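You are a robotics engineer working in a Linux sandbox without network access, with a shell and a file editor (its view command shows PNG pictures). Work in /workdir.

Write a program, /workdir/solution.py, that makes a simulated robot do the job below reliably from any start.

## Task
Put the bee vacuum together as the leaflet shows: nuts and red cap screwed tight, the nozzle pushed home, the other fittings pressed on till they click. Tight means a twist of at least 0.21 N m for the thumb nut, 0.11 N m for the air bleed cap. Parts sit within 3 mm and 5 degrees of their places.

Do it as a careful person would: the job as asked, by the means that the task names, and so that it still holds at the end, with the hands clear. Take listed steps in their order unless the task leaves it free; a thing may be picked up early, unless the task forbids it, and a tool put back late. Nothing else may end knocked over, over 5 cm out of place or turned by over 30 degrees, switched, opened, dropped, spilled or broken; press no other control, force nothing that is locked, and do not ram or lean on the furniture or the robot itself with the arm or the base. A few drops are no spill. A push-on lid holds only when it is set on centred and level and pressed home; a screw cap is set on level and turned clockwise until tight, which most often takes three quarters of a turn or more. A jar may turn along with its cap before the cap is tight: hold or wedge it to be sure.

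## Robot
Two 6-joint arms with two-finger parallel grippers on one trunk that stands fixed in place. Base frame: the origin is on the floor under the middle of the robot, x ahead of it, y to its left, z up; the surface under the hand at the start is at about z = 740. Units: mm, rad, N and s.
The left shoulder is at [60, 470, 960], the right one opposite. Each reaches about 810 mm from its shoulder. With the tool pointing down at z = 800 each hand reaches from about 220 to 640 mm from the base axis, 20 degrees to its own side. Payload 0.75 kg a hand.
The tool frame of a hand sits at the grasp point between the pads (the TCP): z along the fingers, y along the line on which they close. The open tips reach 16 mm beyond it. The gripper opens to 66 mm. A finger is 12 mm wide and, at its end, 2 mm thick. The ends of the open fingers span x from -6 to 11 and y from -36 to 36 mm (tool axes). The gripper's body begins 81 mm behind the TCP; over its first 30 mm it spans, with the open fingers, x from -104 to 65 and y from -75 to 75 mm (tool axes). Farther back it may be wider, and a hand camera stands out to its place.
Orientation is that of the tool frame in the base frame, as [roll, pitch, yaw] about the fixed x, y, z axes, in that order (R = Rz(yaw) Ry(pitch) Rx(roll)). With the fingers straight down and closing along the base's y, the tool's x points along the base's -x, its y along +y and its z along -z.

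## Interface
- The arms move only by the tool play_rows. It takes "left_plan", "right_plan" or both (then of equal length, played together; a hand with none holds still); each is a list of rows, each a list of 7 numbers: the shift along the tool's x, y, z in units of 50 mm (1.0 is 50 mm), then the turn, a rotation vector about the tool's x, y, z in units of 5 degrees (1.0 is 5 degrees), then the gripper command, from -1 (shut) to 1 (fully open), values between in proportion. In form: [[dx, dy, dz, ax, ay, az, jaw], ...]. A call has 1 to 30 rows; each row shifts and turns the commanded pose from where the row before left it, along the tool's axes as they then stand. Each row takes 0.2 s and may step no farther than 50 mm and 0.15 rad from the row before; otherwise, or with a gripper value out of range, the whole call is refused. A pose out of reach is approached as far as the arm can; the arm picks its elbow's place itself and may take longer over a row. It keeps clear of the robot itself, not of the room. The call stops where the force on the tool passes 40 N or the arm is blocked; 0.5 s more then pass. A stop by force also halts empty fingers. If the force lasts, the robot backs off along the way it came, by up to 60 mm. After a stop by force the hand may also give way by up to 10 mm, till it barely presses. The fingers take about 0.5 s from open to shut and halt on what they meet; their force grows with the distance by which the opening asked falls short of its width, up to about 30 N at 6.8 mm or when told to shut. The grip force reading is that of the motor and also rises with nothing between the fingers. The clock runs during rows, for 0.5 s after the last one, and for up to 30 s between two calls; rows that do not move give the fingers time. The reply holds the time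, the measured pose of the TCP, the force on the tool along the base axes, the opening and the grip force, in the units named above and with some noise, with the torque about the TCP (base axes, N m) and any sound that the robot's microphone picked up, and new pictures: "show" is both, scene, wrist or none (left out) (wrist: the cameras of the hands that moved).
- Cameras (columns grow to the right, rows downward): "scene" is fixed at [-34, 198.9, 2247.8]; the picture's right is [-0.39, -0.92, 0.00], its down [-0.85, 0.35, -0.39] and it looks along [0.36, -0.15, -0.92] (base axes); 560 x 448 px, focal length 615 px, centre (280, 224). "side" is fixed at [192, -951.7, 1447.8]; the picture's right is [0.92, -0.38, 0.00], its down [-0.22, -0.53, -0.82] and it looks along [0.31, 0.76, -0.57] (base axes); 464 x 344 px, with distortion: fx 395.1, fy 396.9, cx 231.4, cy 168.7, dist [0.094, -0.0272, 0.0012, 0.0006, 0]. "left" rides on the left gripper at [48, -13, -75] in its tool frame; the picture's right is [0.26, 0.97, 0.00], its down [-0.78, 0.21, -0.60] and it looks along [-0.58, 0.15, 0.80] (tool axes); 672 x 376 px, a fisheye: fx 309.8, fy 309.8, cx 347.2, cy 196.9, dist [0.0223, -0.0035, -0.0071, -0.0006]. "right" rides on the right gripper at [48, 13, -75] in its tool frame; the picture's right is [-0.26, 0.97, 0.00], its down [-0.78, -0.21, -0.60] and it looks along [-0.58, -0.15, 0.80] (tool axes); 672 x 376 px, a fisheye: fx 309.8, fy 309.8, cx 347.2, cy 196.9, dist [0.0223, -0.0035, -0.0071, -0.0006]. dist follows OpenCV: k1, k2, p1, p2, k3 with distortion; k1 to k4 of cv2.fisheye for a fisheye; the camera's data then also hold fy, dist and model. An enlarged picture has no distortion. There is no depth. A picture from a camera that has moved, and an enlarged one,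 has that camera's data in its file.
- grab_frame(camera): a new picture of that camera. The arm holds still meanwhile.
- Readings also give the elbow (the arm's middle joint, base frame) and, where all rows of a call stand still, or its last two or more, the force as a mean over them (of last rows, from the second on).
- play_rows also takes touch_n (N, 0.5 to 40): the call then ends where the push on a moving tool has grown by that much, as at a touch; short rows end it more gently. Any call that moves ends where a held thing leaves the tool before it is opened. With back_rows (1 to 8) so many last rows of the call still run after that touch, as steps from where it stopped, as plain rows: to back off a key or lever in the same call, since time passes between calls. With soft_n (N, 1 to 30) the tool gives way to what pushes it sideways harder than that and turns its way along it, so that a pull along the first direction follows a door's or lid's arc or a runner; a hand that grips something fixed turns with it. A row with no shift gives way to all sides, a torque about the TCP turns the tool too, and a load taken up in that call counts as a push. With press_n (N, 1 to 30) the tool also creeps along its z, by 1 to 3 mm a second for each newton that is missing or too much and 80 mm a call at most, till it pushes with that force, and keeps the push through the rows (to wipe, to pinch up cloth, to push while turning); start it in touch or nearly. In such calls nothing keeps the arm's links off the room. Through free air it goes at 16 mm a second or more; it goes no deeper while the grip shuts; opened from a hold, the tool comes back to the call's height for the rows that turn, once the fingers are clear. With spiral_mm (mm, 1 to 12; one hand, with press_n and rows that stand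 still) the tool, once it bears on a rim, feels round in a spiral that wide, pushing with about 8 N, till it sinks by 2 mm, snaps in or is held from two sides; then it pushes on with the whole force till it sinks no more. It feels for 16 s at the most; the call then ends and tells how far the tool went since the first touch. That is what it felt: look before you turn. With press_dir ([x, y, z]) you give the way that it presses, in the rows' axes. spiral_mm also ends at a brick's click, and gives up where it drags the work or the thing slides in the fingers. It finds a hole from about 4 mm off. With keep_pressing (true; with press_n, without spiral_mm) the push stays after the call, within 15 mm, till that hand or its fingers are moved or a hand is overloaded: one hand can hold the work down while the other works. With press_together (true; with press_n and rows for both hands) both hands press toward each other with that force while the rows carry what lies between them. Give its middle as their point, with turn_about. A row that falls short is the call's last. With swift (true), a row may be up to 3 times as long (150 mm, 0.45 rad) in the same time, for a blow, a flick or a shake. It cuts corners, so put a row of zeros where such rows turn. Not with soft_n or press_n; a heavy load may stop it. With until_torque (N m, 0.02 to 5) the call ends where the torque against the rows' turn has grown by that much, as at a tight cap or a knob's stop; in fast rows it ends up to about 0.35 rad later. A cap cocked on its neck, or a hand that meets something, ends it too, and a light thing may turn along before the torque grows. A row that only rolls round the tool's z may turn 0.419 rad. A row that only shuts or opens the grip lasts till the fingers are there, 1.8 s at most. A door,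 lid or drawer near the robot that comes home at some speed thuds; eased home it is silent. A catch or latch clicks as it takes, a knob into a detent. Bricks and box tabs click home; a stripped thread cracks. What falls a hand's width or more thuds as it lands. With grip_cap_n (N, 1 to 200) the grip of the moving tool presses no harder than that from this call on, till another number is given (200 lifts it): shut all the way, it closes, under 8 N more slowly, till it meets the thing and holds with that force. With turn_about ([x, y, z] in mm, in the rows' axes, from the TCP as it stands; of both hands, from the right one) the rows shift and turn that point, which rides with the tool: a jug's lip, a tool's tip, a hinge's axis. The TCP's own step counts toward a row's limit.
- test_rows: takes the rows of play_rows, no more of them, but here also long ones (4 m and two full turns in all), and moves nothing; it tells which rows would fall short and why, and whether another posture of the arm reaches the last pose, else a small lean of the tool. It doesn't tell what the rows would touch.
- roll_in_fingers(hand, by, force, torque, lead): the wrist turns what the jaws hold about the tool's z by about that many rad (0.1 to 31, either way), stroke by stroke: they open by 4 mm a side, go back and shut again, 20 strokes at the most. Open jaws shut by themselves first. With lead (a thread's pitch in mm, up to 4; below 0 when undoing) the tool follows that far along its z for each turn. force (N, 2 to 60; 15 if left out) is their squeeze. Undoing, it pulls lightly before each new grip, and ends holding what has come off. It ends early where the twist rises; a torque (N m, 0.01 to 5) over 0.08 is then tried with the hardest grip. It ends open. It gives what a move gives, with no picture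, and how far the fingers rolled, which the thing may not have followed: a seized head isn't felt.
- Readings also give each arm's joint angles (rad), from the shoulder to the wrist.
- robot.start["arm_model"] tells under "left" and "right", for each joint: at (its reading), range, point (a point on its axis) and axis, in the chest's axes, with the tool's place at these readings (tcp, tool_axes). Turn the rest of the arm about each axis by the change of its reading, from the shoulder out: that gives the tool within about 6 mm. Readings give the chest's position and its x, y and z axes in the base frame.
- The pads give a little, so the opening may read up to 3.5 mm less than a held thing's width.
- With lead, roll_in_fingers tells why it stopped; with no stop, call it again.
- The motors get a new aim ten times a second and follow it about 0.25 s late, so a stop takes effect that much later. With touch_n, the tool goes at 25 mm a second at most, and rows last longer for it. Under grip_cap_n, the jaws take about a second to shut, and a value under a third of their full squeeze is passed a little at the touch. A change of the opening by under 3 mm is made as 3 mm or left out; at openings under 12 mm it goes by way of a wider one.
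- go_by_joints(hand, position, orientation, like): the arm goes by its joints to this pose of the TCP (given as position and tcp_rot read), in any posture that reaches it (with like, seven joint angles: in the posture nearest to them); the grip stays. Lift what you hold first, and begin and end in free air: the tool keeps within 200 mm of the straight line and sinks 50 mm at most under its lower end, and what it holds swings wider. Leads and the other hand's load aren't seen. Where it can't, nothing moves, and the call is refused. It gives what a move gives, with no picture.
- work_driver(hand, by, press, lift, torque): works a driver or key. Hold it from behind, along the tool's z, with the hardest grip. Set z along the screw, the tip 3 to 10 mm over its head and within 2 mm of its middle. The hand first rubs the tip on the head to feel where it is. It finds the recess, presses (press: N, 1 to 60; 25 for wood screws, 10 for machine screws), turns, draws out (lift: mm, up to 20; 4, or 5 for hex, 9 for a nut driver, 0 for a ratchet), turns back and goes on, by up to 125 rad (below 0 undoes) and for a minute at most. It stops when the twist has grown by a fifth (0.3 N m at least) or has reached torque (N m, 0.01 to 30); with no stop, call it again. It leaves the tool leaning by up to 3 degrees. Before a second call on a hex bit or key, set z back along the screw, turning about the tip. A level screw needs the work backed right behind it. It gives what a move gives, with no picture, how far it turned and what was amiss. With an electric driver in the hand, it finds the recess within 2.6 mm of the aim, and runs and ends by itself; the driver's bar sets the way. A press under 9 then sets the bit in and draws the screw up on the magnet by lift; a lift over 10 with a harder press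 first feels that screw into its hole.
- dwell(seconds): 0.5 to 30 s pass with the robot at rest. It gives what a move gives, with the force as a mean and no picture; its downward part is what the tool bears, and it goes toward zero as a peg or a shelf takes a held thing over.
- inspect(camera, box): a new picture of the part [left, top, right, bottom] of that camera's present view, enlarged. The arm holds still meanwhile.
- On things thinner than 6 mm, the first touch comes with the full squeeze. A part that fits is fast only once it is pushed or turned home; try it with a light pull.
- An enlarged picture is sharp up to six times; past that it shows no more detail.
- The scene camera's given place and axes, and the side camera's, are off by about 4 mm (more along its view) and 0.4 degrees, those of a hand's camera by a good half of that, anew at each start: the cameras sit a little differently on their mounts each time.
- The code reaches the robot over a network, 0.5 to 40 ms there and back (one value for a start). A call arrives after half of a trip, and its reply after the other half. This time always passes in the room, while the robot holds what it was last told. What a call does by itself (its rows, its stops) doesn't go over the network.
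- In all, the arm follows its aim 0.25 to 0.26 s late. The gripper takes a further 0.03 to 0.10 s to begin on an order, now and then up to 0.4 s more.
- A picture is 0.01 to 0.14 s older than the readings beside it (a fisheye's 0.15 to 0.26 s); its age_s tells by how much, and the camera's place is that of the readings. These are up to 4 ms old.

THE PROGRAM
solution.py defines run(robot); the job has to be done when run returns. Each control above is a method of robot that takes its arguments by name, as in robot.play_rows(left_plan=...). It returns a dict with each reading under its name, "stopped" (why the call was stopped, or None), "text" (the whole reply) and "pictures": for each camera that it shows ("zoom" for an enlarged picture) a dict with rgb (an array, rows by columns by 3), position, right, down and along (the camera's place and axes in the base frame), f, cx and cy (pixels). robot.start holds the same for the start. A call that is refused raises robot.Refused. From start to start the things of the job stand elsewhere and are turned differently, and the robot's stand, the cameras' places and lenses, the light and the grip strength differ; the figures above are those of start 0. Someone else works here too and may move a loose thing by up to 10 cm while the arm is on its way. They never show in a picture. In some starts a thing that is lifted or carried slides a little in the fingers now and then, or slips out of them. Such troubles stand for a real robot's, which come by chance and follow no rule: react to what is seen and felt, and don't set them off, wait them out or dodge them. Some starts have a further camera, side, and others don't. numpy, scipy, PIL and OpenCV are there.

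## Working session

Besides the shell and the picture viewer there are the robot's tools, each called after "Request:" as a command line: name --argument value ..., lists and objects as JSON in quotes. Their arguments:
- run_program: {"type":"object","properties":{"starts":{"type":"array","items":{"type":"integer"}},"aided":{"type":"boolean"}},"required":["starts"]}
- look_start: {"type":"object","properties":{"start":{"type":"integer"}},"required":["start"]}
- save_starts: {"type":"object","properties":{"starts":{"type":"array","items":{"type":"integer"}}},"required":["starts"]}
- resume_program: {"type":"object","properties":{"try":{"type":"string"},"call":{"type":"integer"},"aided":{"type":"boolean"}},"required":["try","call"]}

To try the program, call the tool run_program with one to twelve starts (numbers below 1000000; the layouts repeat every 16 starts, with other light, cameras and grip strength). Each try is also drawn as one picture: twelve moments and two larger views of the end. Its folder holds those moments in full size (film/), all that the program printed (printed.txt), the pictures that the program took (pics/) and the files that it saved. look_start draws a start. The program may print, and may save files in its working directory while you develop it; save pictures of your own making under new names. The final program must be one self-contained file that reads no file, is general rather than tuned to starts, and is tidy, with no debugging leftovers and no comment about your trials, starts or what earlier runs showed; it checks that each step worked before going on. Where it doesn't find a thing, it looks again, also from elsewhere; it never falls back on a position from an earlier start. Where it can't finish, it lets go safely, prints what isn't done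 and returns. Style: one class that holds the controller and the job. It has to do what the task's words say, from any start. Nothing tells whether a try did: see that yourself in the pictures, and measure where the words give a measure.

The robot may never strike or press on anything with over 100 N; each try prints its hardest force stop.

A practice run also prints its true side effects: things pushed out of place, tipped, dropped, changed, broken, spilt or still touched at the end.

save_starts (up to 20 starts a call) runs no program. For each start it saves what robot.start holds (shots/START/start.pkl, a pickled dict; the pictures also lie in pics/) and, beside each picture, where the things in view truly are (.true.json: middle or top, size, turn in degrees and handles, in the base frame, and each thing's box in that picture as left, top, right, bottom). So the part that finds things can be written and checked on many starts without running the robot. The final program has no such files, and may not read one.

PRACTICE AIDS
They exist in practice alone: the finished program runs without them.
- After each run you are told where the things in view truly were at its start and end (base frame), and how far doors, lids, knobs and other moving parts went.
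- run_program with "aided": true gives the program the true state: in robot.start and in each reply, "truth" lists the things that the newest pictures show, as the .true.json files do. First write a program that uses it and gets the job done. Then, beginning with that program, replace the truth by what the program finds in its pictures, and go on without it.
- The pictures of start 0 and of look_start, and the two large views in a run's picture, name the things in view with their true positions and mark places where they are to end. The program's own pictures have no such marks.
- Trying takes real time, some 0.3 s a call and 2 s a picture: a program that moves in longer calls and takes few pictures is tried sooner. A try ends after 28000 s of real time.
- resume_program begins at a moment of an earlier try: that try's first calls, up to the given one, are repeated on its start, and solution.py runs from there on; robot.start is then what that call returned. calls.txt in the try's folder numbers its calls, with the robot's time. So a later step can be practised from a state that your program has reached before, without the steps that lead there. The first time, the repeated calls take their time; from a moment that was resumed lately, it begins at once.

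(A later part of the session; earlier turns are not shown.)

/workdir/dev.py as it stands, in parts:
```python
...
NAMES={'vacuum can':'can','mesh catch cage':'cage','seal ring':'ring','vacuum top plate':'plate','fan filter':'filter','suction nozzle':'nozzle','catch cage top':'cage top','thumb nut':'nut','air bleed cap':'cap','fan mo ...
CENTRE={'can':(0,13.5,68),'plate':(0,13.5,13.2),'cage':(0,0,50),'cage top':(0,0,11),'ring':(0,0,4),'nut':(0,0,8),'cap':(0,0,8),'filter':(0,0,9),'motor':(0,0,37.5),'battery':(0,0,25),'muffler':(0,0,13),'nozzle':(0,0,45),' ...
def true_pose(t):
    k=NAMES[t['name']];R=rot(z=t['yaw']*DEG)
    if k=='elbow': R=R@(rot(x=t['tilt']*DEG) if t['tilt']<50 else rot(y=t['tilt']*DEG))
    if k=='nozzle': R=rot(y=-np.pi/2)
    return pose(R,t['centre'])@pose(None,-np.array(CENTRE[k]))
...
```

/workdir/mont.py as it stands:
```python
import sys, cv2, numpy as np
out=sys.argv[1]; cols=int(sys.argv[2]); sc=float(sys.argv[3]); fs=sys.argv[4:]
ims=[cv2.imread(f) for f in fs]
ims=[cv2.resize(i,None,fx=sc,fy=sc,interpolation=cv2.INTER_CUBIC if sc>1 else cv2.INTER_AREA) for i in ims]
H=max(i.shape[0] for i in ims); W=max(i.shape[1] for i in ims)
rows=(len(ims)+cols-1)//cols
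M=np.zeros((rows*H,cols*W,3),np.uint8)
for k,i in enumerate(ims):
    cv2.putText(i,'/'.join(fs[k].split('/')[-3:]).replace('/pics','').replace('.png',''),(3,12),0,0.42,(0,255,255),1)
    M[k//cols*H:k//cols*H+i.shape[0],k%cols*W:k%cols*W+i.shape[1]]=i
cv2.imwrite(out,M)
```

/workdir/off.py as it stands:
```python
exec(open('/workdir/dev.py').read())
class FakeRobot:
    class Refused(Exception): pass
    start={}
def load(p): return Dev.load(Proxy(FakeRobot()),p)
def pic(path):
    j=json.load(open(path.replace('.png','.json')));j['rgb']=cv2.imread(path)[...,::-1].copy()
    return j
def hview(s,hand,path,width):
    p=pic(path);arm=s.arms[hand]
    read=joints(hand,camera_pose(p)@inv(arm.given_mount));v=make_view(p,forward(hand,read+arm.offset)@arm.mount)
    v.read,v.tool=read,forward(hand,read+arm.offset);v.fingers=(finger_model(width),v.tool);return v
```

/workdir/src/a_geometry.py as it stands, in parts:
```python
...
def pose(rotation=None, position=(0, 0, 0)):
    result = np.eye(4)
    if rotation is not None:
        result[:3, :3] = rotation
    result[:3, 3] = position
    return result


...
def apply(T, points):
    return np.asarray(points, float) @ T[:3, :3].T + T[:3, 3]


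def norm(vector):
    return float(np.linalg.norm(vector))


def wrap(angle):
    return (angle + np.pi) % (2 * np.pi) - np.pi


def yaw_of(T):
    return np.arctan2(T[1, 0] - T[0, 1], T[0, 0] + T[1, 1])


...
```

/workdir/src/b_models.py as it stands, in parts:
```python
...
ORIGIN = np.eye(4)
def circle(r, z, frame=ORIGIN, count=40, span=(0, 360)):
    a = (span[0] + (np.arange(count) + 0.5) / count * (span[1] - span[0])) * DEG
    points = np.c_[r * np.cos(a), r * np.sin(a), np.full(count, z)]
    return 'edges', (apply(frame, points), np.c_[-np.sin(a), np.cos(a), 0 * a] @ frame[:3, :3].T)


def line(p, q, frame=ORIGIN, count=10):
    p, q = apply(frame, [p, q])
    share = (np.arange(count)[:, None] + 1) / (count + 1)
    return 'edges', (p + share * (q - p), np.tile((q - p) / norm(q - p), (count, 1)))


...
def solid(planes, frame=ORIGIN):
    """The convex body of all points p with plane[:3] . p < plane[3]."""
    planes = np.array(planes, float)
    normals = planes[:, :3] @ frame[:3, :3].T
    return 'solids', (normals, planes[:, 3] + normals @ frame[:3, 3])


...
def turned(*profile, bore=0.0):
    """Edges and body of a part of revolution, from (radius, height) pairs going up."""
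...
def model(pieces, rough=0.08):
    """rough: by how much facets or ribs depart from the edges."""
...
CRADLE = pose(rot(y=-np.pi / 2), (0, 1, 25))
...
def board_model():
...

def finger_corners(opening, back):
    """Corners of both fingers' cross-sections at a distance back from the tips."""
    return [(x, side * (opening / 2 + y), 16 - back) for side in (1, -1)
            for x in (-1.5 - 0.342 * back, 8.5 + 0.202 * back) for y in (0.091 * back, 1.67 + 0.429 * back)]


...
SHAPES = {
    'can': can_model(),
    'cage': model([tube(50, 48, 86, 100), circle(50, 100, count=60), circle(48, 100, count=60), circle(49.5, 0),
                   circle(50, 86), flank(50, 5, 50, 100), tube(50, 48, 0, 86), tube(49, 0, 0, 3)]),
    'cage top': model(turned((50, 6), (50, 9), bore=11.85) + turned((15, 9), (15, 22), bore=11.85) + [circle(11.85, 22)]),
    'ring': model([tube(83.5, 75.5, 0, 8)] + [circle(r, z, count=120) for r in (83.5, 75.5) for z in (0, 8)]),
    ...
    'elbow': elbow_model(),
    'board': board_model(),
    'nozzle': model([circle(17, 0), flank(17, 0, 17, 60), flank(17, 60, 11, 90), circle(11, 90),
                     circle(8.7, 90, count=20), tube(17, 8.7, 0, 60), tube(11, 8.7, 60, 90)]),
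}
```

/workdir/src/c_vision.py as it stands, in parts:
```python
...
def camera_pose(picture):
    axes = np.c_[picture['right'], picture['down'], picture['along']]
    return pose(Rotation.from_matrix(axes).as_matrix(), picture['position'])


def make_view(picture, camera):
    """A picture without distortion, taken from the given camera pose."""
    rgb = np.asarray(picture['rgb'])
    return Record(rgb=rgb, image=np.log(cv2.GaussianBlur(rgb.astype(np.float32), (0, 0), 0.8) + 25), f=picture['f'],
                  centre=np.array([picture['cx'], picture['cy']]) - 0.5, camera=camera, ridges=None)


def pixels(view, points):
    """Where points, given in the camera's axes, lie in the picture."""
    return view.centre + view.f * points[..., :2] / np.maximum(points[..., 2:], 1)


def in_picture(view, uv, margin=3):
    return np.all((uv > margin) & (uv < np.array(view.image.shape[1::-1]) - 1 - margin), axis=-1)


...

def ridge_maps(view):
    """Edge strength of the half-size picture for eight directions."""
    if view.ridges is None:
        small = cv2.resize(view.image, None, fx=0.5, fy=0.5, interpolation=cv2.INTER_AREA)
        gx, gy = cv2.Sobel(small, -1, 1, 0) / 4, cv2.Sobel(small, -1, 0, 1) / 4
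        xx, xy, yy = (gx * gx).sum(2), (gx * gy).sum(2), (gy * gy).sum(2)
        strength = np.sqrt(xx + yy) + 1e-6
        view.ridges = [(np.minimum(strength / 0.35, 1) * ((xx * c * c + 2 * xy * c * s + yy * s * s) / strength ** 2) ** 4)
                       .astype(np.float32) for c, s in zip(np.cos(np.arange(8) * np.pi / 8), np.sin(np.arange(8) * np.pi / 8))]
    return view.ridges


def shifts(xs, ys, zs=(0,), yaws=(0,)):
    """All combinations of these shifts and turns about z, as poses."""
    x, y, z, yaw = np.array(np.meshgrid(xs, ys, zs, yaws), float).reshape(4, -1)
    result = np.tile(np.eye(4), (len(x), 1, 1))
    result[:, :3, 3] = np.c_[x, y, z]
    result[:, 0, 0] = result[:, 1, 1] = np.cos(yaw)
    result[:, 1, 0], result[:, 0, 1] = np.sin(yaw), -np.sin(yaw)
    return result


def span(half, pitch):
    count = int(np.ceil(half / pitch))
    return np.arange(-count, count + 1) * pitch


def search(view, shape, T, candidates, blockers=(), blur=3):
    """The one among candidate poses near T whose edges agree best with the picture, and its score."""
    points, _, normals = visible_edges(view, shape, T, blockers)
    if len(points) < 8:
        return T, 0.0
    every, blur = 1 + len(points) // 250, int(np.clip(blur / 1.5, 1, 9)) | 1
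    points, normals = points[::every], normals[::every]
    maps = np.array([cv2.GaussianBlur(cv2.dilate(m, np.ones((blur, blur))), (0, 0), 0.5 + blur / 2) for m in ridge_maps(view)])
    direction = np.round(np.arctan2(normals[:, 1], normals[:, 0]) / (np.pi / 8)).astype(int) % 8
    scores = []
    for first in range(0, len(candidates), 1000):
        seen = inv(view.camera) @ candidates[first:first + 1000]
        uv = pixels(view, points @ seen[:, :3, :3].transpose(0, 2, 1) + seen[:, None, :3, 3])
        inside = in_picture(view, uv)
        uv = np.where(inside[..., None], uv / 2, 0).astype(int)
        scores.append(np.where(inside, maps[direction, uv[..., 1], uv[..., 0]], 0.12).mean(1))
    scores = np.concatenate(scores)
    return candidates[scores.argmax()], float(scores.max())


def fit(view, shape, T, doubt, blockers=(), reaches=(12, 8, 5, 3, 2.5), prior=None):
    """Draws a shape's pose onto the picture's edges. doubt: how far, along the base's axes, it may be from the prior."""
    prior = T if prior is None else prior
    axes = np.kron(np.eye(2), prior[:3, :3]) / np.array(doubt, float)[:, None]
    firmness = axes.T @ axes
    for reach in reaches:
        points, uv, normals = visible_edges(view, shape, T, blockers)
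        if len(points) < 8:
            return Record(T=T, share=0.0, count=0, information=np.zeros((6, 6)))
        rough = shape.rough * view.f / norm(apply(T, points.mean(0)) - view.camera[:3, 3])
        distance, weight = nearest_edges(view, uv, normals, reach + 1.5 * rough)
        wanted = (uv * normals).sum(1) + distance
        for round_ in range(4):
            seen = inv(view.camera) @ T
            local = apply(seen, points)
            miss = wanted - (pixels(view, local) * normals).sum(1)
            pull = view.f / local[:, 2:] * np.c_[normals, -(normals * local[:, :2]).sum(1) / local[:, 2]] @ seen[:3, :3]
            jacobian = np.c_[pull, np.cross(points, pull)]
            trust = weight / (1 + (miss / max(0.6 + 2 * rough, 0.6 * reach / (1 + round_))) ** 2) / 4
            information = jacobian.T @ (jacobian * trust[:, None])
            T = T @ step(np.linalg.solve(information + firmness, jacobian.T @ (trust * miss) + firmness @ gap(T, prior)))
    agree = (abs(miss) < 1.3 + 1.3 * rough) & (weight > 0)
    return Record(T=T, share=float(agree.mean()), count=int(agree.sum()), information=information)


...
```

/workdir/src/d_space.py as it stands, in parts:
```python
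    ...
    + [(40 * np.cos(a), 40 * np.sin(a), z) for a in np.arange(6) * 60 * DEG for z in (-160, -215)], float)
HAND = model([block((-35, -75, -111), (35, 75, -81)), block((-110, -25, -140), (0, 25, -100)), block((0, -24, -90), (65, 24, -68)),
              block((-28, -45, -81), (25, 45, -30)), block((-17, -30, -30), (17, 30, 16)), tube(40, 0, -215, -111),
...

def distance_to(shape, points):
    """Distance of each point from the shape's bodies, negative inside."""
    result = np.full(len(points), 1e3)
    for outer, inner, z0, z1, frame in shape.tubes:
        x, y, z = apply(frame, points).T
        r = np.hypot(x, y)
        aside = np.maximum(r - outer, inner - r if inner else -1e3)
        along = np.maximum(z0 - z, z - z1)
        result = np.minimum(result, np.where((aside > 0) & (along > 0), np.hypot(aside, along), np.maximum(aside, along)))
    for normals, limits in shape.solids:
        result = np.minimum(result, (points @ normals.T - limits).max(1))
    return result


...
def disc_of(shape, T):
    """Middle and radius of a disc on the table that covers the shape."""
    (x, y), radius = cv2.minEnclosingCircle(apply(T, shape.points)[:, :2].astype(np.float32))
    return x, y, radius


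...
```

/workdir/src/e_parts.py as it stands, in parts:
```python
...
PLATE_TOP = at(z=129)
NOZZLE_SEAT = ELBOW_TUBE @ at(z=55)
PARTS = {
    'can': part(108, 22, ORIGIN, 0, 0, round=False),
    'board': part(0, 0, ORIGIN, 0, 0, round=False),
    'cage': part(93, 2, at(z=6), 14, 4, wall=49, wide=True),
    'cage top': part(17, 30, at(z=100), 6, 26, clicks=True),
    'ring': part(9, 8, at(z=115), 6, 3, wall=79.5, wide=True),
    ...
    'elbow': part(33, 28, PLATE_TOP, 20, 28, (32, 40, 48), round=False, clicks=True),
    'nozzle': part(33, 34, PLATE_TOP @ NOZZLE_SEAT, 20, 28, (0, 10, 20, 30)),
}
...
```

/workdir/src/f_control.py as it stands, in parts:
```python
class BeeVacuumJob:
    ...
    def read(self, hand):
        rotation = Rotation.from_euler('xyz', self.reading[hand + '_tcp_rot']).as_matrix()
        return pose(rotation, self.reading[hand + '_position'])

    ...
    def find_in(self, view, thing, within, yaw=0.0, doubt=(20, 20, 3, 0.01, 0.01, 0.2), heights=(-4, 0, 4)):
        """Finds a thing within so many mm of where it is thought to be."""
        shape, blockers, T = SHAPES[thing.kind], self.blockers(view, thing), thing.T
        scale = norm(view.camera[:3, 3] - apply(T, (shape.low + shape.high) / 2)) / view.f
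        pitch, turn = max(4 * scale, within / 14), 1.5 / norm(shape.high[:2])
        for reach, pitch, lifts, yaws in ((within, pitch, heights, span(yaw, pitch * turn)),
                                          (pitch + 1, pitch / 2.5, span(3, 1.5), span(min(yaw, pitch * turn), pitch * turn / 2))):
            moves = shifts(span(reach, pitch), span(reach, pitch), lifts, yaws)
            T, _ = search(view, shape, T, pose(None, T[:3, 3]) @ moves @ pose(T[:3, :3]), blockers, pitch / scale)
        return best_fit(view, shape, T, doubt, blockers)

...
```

View /workdir/v/m.jpg

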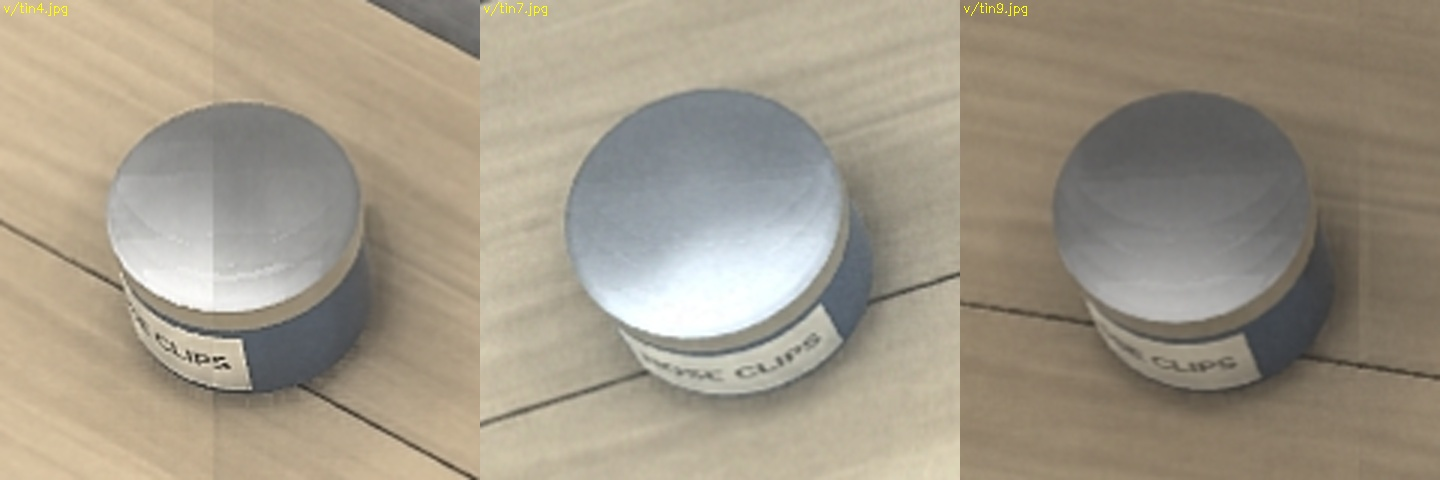

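```bash
cd /workdir && python3 - <<'E'
import re
p='src/b_models.py';s=open(p).read()
s=s.replace('''def finger_corners(''','''def leaflet_model():
    face = pose(rot(y=31 * DEG), (0, 0, 2))
    corners = [(0, -210, 0), (0, 210, 0), (0, 210, 297), (0, -210, 297)]
    behind = [(0, 1, 0, 210), (0, -1, 0, 210), (0, 0, -1, 0), (1, 0, 0, 155), (*-face[:3, 0], 0)]
    return model([line(p, q, face, 40) for p, q in zip(corners, corners[1:] + corners[:1])] + [solid(behind)], 1.0)


def finger_corners(''')
s=s.replace("""    'board': board_model(),
""","""    'board': board_model(),
    'leaflet': leaflet_model(),
    'tin': model(turned((43, 0), (43, 55)), 0.6),
""")
open(p,'w').write(s)
p='src/c_vision.py';s=open(p).read()
s=s.replace("camera=camera, ridges=None)","camera=camera, ridges={})")
old=s[s.index('def ridge_maps'):s.index('def shifts')]
new='''def ridge_maps(view, blur):
    """Edge strength of the half-size picture for eight directions, spread over so many of its pixels."""
    if blur not in view.ridges:
        if blur:
            maps = [cv2.GaussianBlur(cv2.dilate(m, np.ones((blur, blur))), (0, 0), 0.5 + blur / 2) for m in ridge_maps(view, 0)]
        else:
            small = cv2.resize(view.image, None, fx=0.5, fy=0.5, interpolation=cv2.INTER_AREA)
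            gx, gy = cv2.Sobel(small, -1, 1, 0) / 4, cv2.Sobel(small, -1, 0, 1) / 4
            xx, xy, yy = (gx * gx).sum(2), (gx * gy).sum(2), (gy * gy).sum(2)
            strength = np.sqrt(xx + yy) + 1e-6
            maps = [np.minimum(strength / 0.35, 1) * ((xx * c * c + 2 * xy * c * s + yy * s * s) / strength ** 2) ** 4
                    for c, s in zip(np.cos(np.arange(8) * np.pi / 8), np.sin(np.arange(8) * np.pi / 8))]
        view.ridges[blur] = np.array(maps, np.float32)
    return view.ridges[blur]


'''
s=s.replace(old,new)
s=s.replace('''    every, blur = 1 + len(points) // 250, int(np.clip(blur / 1.5, 1, 9)) | 1
    points, normals = points[::every], normals[::every]
    maps = np.array([cv2.GaussianBlur(cv2.dilate(m, np.ones((blur, blur))), (0, 0), 0.5 + blur / 2) for m in ridge_maps(view)])
''','''    every, maps = 1 + len(points) // 250, ridge_maps(view, int(np.clip(blur / 1.5, 1, 9)) | 1)
    points, normals = points[::every], normals[::every]
''')
s=s.replace('''def fit(view''','''def around(T, within, pitch, heights=(0,), yaws=(0,)):
    """Poses on a level grid about pose T, raised by each of the heights and turned by each of the yaws."""
    return pose(None, T[:3, 3]) @ shifts(span(within, pitch), span(within, pitch), heights, yaws) @ pose(T[:3, :3])


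def fit(view''',1)
open(p,'w').write(s)
p='src/f_control.py';s=open(p).read()
s=s.replace('''            moves = shifts(span(reach, pitch), span(reach, pitch), lifts, yaws)
            T, _ = search(view, shape, T, pose(None, T[:3, 3]) @ moves @ pose(T[:3, :3]), blockers, pitch / scale)
''','''            T, _ = search(view, shape, T, around(T, reach, pitch, lifts, yaws), blockers, pitch / scale)
''')
open(p,'w').write(s)
p='src/d_space.py';s=open(p).read()
s=s[:s.index('HAND = model(')].rstrip('\n')+'\n\n\n'+s[s.index('def distance_to'):]
open(p,'w').write(s)
p='src/e_parts.py';s=open(p).read()
s=s.replace("at(z=55)\nPARTS","at(z=50)\nPARTS").replace("PLATE_TOP @ NOZZLE_SEAT, 20, 28,","PLATE_TOP @ NOZZLE_SEAT, 25, 2,")
open(p,'w').write(s)
E
cat > src/e_survey.py <<'E'


# ---------------------------------------------------------------- finding things anywhere on the table

# Red over green and blue over green, then the least and the most brightness: logarithms, against the table's wood.
GREEN, RED, ORANGE = (-0.27, 0.0, -1.2, 0.1), (0.36, 0.02, -0.8, 0.3), (0.24, -0.19, -0.6, 0.4)
YELLOW, BLUE = (0.02, -0.3, -0.8, 0.5), (-0.3, 0.45, -0.8, 0.3)
PALE, DARK = (-0.07, 0.14, -0.35, 0.8), (-0.07, 0.15, -1.6, -0.25)
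COLOURS = {'leaflet': PALE, 'can': GREEN, 'plate': PALE, 'ring': RED, 'tin': PALE, 'cage top': YELLOW, 'cage': YELLOW,
           'nozzle': BLUE, 'elbow': PALE, 'motor': DARK, 'muffler': BLUE, 'battery': ORANGE, 'filter': PALE, 'cap': RED,
           'nut': YELLOW}


def project(view, points):
    return pixels(view, apply(inv(view.camera), points))


def on_level(view, uv, z):
    """The points at height z that these pixels show."""
    rays = np.c_[(np.reshape(uv, (-1, 2)) - view.centre) / view.f, np.ones(np.size(uv) // 2)] @ view.camera[:3, :3].T
    return view.camera[:3, 3] + rays * (z - view.camera[2, 3]) / np.minimum(rays[:, 2:], -0.05)


def region(view, points):
    """The pixels that the convex hull of these points covers."""
    mask = np.zeros(view.image.shape[:2], np.uint8)
    hull = cv2.convexHull(np.clip(project(view, points), -3e4, 3e4).astype(np.int32))
    return cv2.fillConvexPoly(mask, hull, 1).astype(bool)


def stitch(whole, tiles, scale):
    """Joins enlarged pictures into one, each brought to the brightness of the whole picture."""
    size = scale * np.array(whole['rgb'].shape[1::-1])
    coarse = cv2.resize(np.asarray(whole['rgb']), tuple(size)).astype(np.float32)
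    rgb = coarse.copy()
    for tile in tiles:
        k = scale * whole['f'] / tile['f']
        shift = scale * np.array([whole['cx'], whole['cy']]) - 0.5 - k * (np.array([tile['cx'], tile['cy']]) - 0.5)
        fine = cv2.warpAffine(np.float32(tile['rgb']), np.c_[k * np.eye(2), shift], tuple(size), borderValue=(-1e6,) * 3)
        inside = fine[..., 0] >= 0
        rgb[inside] = fine[inside] * np.median((coarse[inside][::17] + 1) / (fine[inside][::17] + 1), axis=0)
    return dict(whole, rgb=np.clip(rgb, 0, 255).astype(np.uint8), **{key: scale * whole[key] for key in ('f', 'cx', 'cy')})


def tones_of(view, wood):
    """Hue and brightness of each pixel against those of the wood, which most of the given pixels show."""
    red, green, blue = np.moveaxis(view.image - np.median(view.image[wood][::7], axis=0), 2, 0)
    return red - green, blue - green, (red + green + blue) / 3


def coloured(tones, colour):
    red, blue, darkest, brightest = colour
    along = (tones[0] * red + tones[1] * blue) / (red ** 2 + blue ** 2)
    aside = abs(tones[1] * red - tones[0] * blue) / (red ** 2 + blue ** 2)
    return (along > 0.45) & (along < 2.4) & (aside < 0.15 + 0.35 * along) & (tones[2] > darkest) & (tones[2] < brightest)


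def table_outline(view, tones):
    """The part of the table top that the view shows, as a polygon."""
    wood = (np.hypot(tones[0], tones[1]) < 0.07) & (abs(tones[2]) < 0.4)
    wood = cv2.morphologyEx(cv2.medianBlur(wood.astype(np.uint8), 11), cv2.MORPH_OPEN, np.ones((17, 17)))
    contour = max(cv2.findContours(wood, cv2.RETR_EXTERNAL, cv2.CHAIN_APPROX_SIMPLE)[0], key=cv2.contourArea)
    return cv2.convexHull(on_level(view, contour, TABLE)[:, :2].astype(np.float32))


def filling(shape):
    """Points spread through a shape's bodies."""
    points = np.random.default_rng(0).uniform(shape.low, shape.high, (3000, 3))
    return points[distance_to(shape, points) < 0][:150]


def resting(kind, turn):
    """The pose of a thing that lies on the table, turned like this."""
    return pose(turn, (0, 0, -(SHAPES[kind].points @ turn[2]).min()))


def rests(kind):
    """The poses in which a thing is left on the table."""
    if kind == 'elbow':
        lying = [resting(kind, turn) for turn in (rot(x=37 * DEG), rot(y=99 * DEG), rot(y=-99 * DEG))]
        return lying + [pose(rot(x=14 * DEG), (0, 0, 12))]
    return [CRADLE if kind == 'nozzle' else ORIGIN]


def blobs(view, mask, kind, rest, count):
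    """Where on the table a thing of this kind would cover the most of the mask."""
    body = apply(rest, filling(SHAPES[kind]))
    middle = on_level(view, np.argwhere(mask)[:, ::-1].mean(0), TABLE)[0]
    half = int(disc_of(SHAPES[kind], rest)[2] * view.f / norm(middle - view.camera[:3, 3])) + 2
    cover = cv2.blur(mask.astype(np.float32), (2 * half + 1,) * 2)
    least = 0.2 * cover.max()
    for _ in range(count):
        v, u = np.unravel_index(cover.argmax(), cover.shape)
        if cover[v, u] <= least:
            return
        top, left = max(v - half, 0), max(u - half, 0)
        uv = np.argwhere(mask[top:v + half + 1, left:u + half + 1])[:, ::-1].mean(0) + (left, top)
        cover[top:v + half + 1, left:u + half + 1] = 0
        yield on_level(view, uv, TABLE + body[:, 2].mean())[0, :2]


def spot(view, mask, kind, poses, blockers):
    """The best place for a thing, resting in one of these poses, among the pixels of its colour; or None."""
    shape, body, best = SHAPES[kind], filling(SHAPES[kind]), None
    radius = disc_of(shape, poses[0])[2]
    for x, y in blobs(view, mask, kind, poses[0], 4) if mask.any() else ():
        scale = norm((x, y, TABLE) - view.camera[:3, 3]) / view.f
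        within, pitch, options = 8 + 0.22 * radius, max(2.5 * scale, radius / 22), []
        for rest in poses:
            level = abs(rest[2, 2]) > 0.99 and (kind == 'tin' or kind in PARTS and PARTS[kind].round)
            for yaw in range(0, 360, 360 if level else 24):
                T = at(x, y, TABLE, yaw * DEG) @ at(*-apply(rest, body).mean(0)[:2]) @ rest
                yaws = (0,) if level else span(12 * DEG, 1.5 * pitch / radius)
                options.append(search(view, shape, T, around(T, within, pitch, (0,), yaws), blockers, pitch / scale))
        for T, _ in sorted(options, key=lambda option: -option[1])[:3]:
            lean = 0.1 if kind == 'elbow' else 0.02 if kind == 'leaflet' else 0.003
            found = fit(view, shape, T, (9, 9, 0.5, lean, lean, 0.2), blockers, (7, 5, 3, 2.5))
            uv = project(view, apply(found.T, body))
            uv = uv[in_picture(view, uv)].astype(int)
            found.colour = mask[uv[:, 1], uv[:, 0]].mean() if len(uv) else 0.0
            found.quality = found.share + 0.6 * found.colour
            if found.colour > 0.25 and found.share > 0.4 and (best is None or found.quality > best.quality):
                best = found
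        if best and best.quality > 1.25:
            break
    return best
E
cat > /tmp/a.py <<'E'
exec(open('/workdir/off.py').read())
FILES=sorted(glob.glob('/workdir/runs/*/surv.pkl'))
sel=[int(a) for a in sys.argv[1:]] or range(len(FILES))
for i in sel:
    t0=time.time();w,tiles,truth=pickle.load(open(FILES[i],'rb'));p=stitch(w,tiles,3);v=make_view(p,camera_pose(p))
    tones=tones_of(v,region(v,[(x,y,TABLE) for x in(320,620) for y in(-300,300)]));table=table_outline(v,tones)
    free=region(v,[(*c,z) for c in table[:,0] for z in (TABLE,TABLE+60)]);im=v.rgb.copy();out=[];bl=[]
    cv2.polylines(im,[project(v,np.c_[table[:,0],np.full(len(table),TABLE)]).astype(np.int32)],True,(255,0,0),2)
    for kind in list(COLOURS)+['nut']*2:
        t1=time.time();allow=free if kind!='leaflet' else region(v,[(*c,z) for c in table[:,0] for z in (TABLE,TABLE+250)])
        f=spot(v,coloured(tones,COLOURS[kind])&allow,kind,rests(kind),bl)
        if f is None: out.append(kind+':NONE');continue
        sh=SHAPES[kind];P=apply(f.T,sh.points)
        for u in project(v,P): cv2.circle(im,(int(u[0]),int(u[1])),2,(255,0,255),-1)
        free&=~cv2.dilate(region(v,P if kind!='leaflet' else np.r_[P,P*(1,1,0)+(0,0,TABLE)]).astype(np.uint8),np.ones((7,7))).astype(bool);bl.append((sh,f.T))
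        e=''
        if kind in CENTRE:
            c=apply(f.T,CENTRE[kind]);t=min([t for t in truth if NAMES.get(t['name'])==kind],key=lambda t:norm(c-t['centre']));d=norm(c-t['centre']);dy=wrap(yaw_of(f.T)-t['yaw']*DEG)/DEG
            if kind in('elbow','nozzle'): dy=norm(gap(f.T,true_pose(t))[3:])/DEG if kind=='elbow' else np.arccos(np.clip(f.T[:3,2]@true_pose(t)[:3,2],-1,1))/DEG
            if kind=='battery': dy=(dy+90)%180-90
            e=' d%.0f'%d+(' y%.0f'%dy if kind in('can','plate','elbow','nozzle','battery') else '')+(' BAD' if d>14 else '')
        if kind not in CENTRE or 'BAD' in e or f.quality<1.25 or kind in('elbow',) or (kind in('can','plate','nozzle','battery') and abs(dy)>3): out.append('%s %.2f/%.2f%s'%(kind,f.share,f.colour,e))
    print(i,FILES[i].split('/')[-2],'%.1fs'%(time.time()-t0),'; '.join(out));cv2.imwrite(f'/workdir/v/sv{i}.jpg',im[...,::-1])
E
cp /tmp/a.py svtest.py; python3 svtest.py
```

```text
0 055_start16 6.0s leaflet 0.80/0.81; tin 0.76/0.88; cage 0.85/0.56 d10; elbow 0.98/1.00 d11 y1; filter 0.41/0.85 d557 BAD
1 055_start17 13.9s leaflet 1.00/0.63; ring:NONE; tin:NONE; cage 0.73/0.61 d5; elbow 0.41/0.79 d664 y66 BAD; filter 0.52/0.92 d592 BAD; nut:NONE; nut:NONE; nut:NONE
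2 055_start18 12.1s leaflet 0.99/0.77; tin 0.52/0.57; elbow 0.48/0.99 d539 y102 BAD
3 055_start19 9.2s leaflet 1.00/0.95; plate 0.41/0.91 d477 y-25 BAD; tin 0.59/0.91; cage 0.83/0.40 d4; elbow 0.79/0.85 d271 y29 BAD; filter 0.50/0.99 d910 BAD; nut 0.58/0.81 d955 BAD
4 055_start21 14.1s leaflet 0.93/0.79; tin 0.49/0.91; cage 0.85/0.47 d2; elbow 0.74/0.85 d295 y131 BAD; filter 0.62/0.94 d975 BAD
5 055_start22 5.6s leaflet 0.88/0.81; plate 0.95/0.83 d14 y-0 BAD; ring 0.97/1.00 d14 BAD; tin 0.72/0.85; cage 0.77/0.48 d12; nozzle 0.98/1.00 d14 y0 BAD; elbow 0.97/1.00 d14 y1 BAD
6 055_start23 12.8s leaflet 0.96/0.81; tin 0.73/0.91; cage 0.90/0.53 d10; elbow:NONE
7 055_start24 5.9s leaflet 0.79/0.83; tin 0.73/0.91; cage 0.88/0.41 d2; elbow 0.97/1.00 d5 y0
8 055_start25 6.2s leaflet 0.97/0.82; tin 0.78/0.89; cage 0.69/0.51 d4; elbow 0.91/0.97 d7 y180
9 055_start26 11.2s leaflet 1.00/0.82; tin 0.69/0.81; cage 0.92/0.49 d4; elbow:NONE; filter 0.51/0.99 d716 BAD
10 055_start27 9.6s leaflet 0.95/0.76; tin 0.78/0.84; cage 0.85/0.46 d11; elbow 0.45/0.66 d1202 y62 BAD; motor:NONE; nut:NONE
11 055_start29 11.8s leaflet 0.89/0.83; tin 0.76/0.92; cage 0.85/0.48 d7; elbow 0.75/0.63 d479 y144 BAD; battery 0.92/0.97 d15 y-0 BAD
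```

```bash
cd /workdir && cat > /tmp/b.py <<'E'
exec(open('/workdir/off.py').read())
FILES=sorted(glob.glob('/workdir/runs/*/surv.pkl'))
for i in [int(a) for a in sys.argv[1:]]:
    w,tiles,truth=pickle.load(open(FILES[i],'rb'));p=stitch(w,tiles,3);v=make_view(p,camera_pose(p))
    tones=tones_of(v,region(v,[(x,y,TABLE) for x in(320,620) for y in(-300,300)]));im=v.rgb//3
    for c,col in((GREEN,(0,255,0)),(RED,(255,0,0)),(ORANGE,(255,128,0)),(YELLOW,(255,255,0)),(BLUE,(0,0,255)),(PALE,(255,255,255)),(DARK,(128,0,128))): im[coloured(tones,c)]=col
    cv2.imwrite(f'/workdir/v/c{i}.jpg',im[...,::-1])
E
python3 /tmp/b.py 1 3 10; python3 mont.py v/m.jpg 2 0.5 v/sv1.jpg v/c1.jpg v/sv3.jpg v/c3.jpg v/sv10.jpg v/c10.jpg
```

```text
(no output)
```

View /workdir/v/m.jpg

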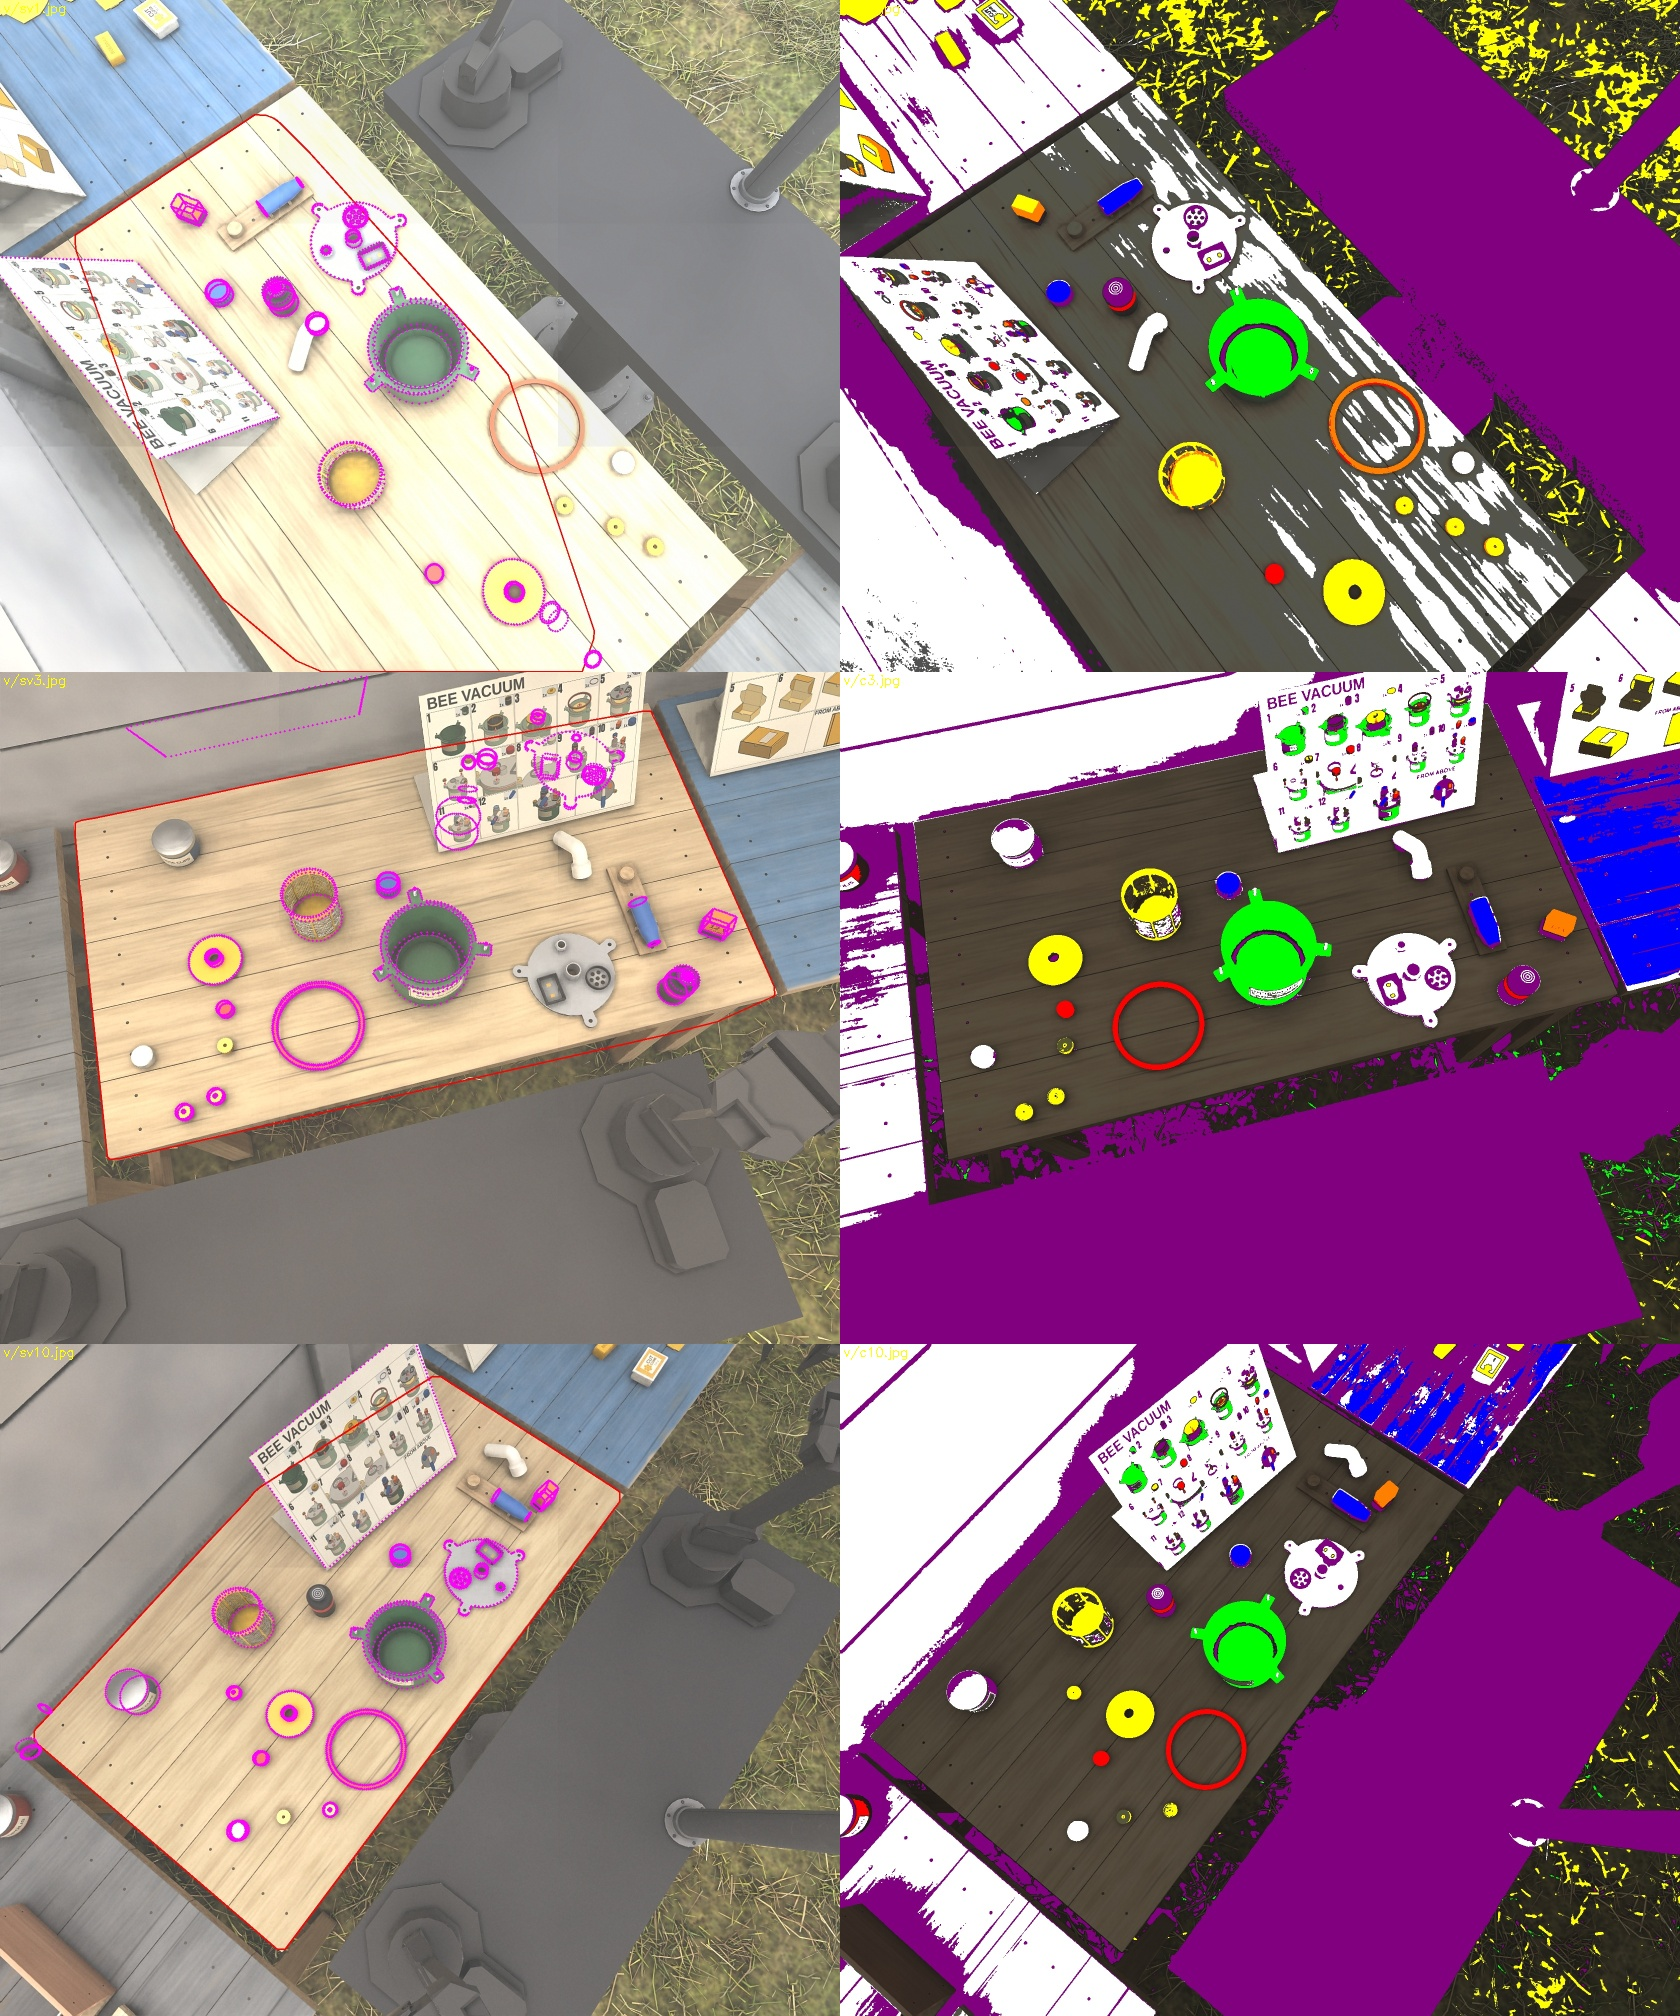

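```bash
cd /workdir && python3 - <<'E'
p='src/e_survey.py';s=open(p).read()
a=s.index('def coloured');b=s.index('def filling')
s=s[:a]+'''def coloured(tones, colour):
    """How well each pixel has this colour, from 0 to 1."""
    red, blue, darkest, brightest = colour
    along = (tones[0] * red + tones[1] * blue) / (red ** 2 + blue ** 2)
    aside = abs(tones[1] * red - tones[0] * blue) / (red ** 2 + blue ** 2)
    return np.clip(2 * (along - 0.6 * aside - 0.2), 0, 1) * ((along < 2.4) & (tones[2] > darkest) & (tones[2] < brightest))


def table_extent(view, tones):
    """The least and the greatest x and y of the table top, as far as the view shows it."""
    wood = (np.hypot(tones[0], tones[1]) < 0.08) & (abs(tones[2]) < 0.4)
    wood = cv2.morphologyEx(cv2.medianBlur(wood.astype(np.uint8), 11), cv2.MORPH_OPEN, np.ones((13, 13)))
    _, labels, sizes, _ = cv2.connectedComponentsWithStats(wood)
    uv = np.argwhere(labels == 1 + sizes[1:, cv2.CC_STAT_AREA].argmax())[::5, ::-1]
    return np.percentile(on_level(view, uv, TABLE)[:, :2], (0.3, 99.7), axis=0)


def corners(extent, z):
    return np.array([(x, y, z) for x in extent[:, 0] for y in extent[:, 1]])


'''+s[b:]
a=s.index('def blobs');b=s.index('def spot')
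s=s[:a]+'''def blobs(view, colour, kind, rest, table):
    """Places on the table where a patch of colour has about the size of such a thing, the clearest first."""
    height = TABLE + apply(rest, filling(SHAPES[kind]))[:, 2].mean()
    allowed = region(view, corners(table, height))
    if not (colour * allowed).any():
        return
    middle = on_level(view, np.argwhere(allowed)[:, ::-1].mean(0), TABLE)[0]
    half = int(0.9 * disc_of(SHAPES[kind], rest)[2] * view.f / norm(middle - view.camera[:3, 3])) + 2
    colour = (colour * allowed).astype(np.float32)
    clarity = cv2.blur(colour, (2 * half + 1,) * 2) - cv2.blur(colour, (4 * half + 1,) * 2)
    least = 0.15 * clarity.max()
    for _ in range(6):
        v, u = np.unravel_index(clarity.argmax(), clarity.shape)
        if clarity[v, u] <= least:
            return
        top, left = max(v - half, 0), max(u - half, 0)
        window = np.s_[top:v + half + 1, left:u + half + 1]
        moments, clarity[window] = cv2.moments(colour[window]), 0
        yield on_level(view, (left + moments['m10'] / moments['m00'], top + moments['m01'] / moments['m00']), height)[0, :2]


'''+s[b:]
s=s.replace('def spot(view, mask, kind, poses, blockers):','def spot(view, colour, kind, poses, table, blockers):')
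s=s.replace("blobs(view, mask, kind, poses[0], 4) if mask.any() else ():","blobs(view, colour, kind, poses[0], table):")
s=s.replace("found.colour = mask[","found.colour = colour[")
s=s.replace("YELLOW, BLUE = (0.02, -0.3,","YELLOW, BLUE = (-0.01, -0.27,").replace("(0.36, 0.02, -0.8, 0.3)","(0.33, -0.01, -0.8, 0.3)")
open(p,'w').write(s)
s=open('svtest.py').read()
s=s.replace("table=table_outline(v,tones)","table=table_extent(v,tones)")
s=s.replace("free=region(v,[(*c,z) for c in table[:,0] for z in (TABLE,TABLE+60)])","free=np.ones(v.rgb.shape[:2],bool)")
s=s.replace("project(v,np.c_[table[:,0],np.full(len(table),TABLE)])","project(v,corners(table,TABLE)[[0,1,3,2]])")
s=s.replace(";allow=free if kind!='leaflet' else region(v,[(*c,z) for c in table[:,0] for z in (TABLE,TABLE+250)])","")
s=s.replace("&allow,kind,rests(kind),bl)","*free,kind,rests(kind),table,bl)").replace("d>14","d>17").replace("'%.1fs'%(time.time()-t0),","'%.1fs'%(time.time()-t0),table.T.ravel().round(),")
open('svtest.py','w').write(s)
E
python3 svtest.py
```

```text
0 055_start16 7.5s [ 256.  956. -674.  574.] leaflet 0.80/0.86; tin 0.79/0.88; cage 0.85/0.53 d10; elbow 0.98/1.00 d11 y1
1 055_start17 9.3s [ 354.  959. -773.  406.] leaflet 1.00/0.40; ring:NONE; tin:NONE; cage 0.72/0.59 d5; elbow 0.93/0.56 d7 y1; motor 0.94/0.45 d7; filter:NONE
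2 055_start18 9.2s [ 264.  954. -530.  705.] leaflet 1.00/0.73; tin 0.57/0.47; elbow 0.98/0.99 d3 y1
3 055_start19 5.5s [ 253.  961. -828.  413.] leaflet 1.00/0.83; tin 0.82/0.86; cage 0.84/0.39 d4; elbow 0.95/1.00 d4 y1
4 055_start21 5.5s [ 203.  907. -489.  761.] leaflet 0.88/0.65; tin 0.78/0.76; cage 0.86/0.44 d2; elbow 0.98/0.95 d4 y0
5 055_start22 5.8s [ 182.  868. -638.  603.] leaflet 0.97/0.77; tin 0.73/0.81; cage 0.80/0.44 d12; elbow 0.97/1.00 d14 y1
6 055_start23 5.3s [ 203.  897. -739.  507.] leaflet 0.89/0.83; ring:NONE; tin 0.76/0.88; cage 0.89/0.52 d10; elbow 0.97/1.00 d10 y0
7 055_start24 5.3s [ 254.  958. -785.  463.] leaflet 0.94/0.79; ring 0.49/0.81 d3; tin 0.74/0.88; cage 0.88/0.41 d2; elbow 0.97/1.00 d5 y0
8 055_start25 5.6s [ 217.  907. -474.  759.] leaflet 0.93/0.85; tin 0.81/0.89; cage 0.66/0.47 d4; elbow 0.91/0.96 d7 y180
9 055_start26 5.3s [ 212.  904. -669.  566.] leaflet 1.00/0.77; tin 0.72/0.80; cage 0.91/0.48 d4; elbow 0.95/0.98 d15 y7
10 055_start27 4.5s [ 270.  970. -581.  665.] leaflet 0.95/0.77; ring:NONE; tin 0.81/0.85; cage 0.84/0.42 d11; elbow 0.98/0.98 d10 y0; nut:NONE
11 055_start29 12.1s [ 204.  902. -696.  555.] leaflet 0.94/0.83; ring:NONE; tin 0.78/0.88; cage 0.85/0.45 d7; elbow 0.98/1.00 d11 y177
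```

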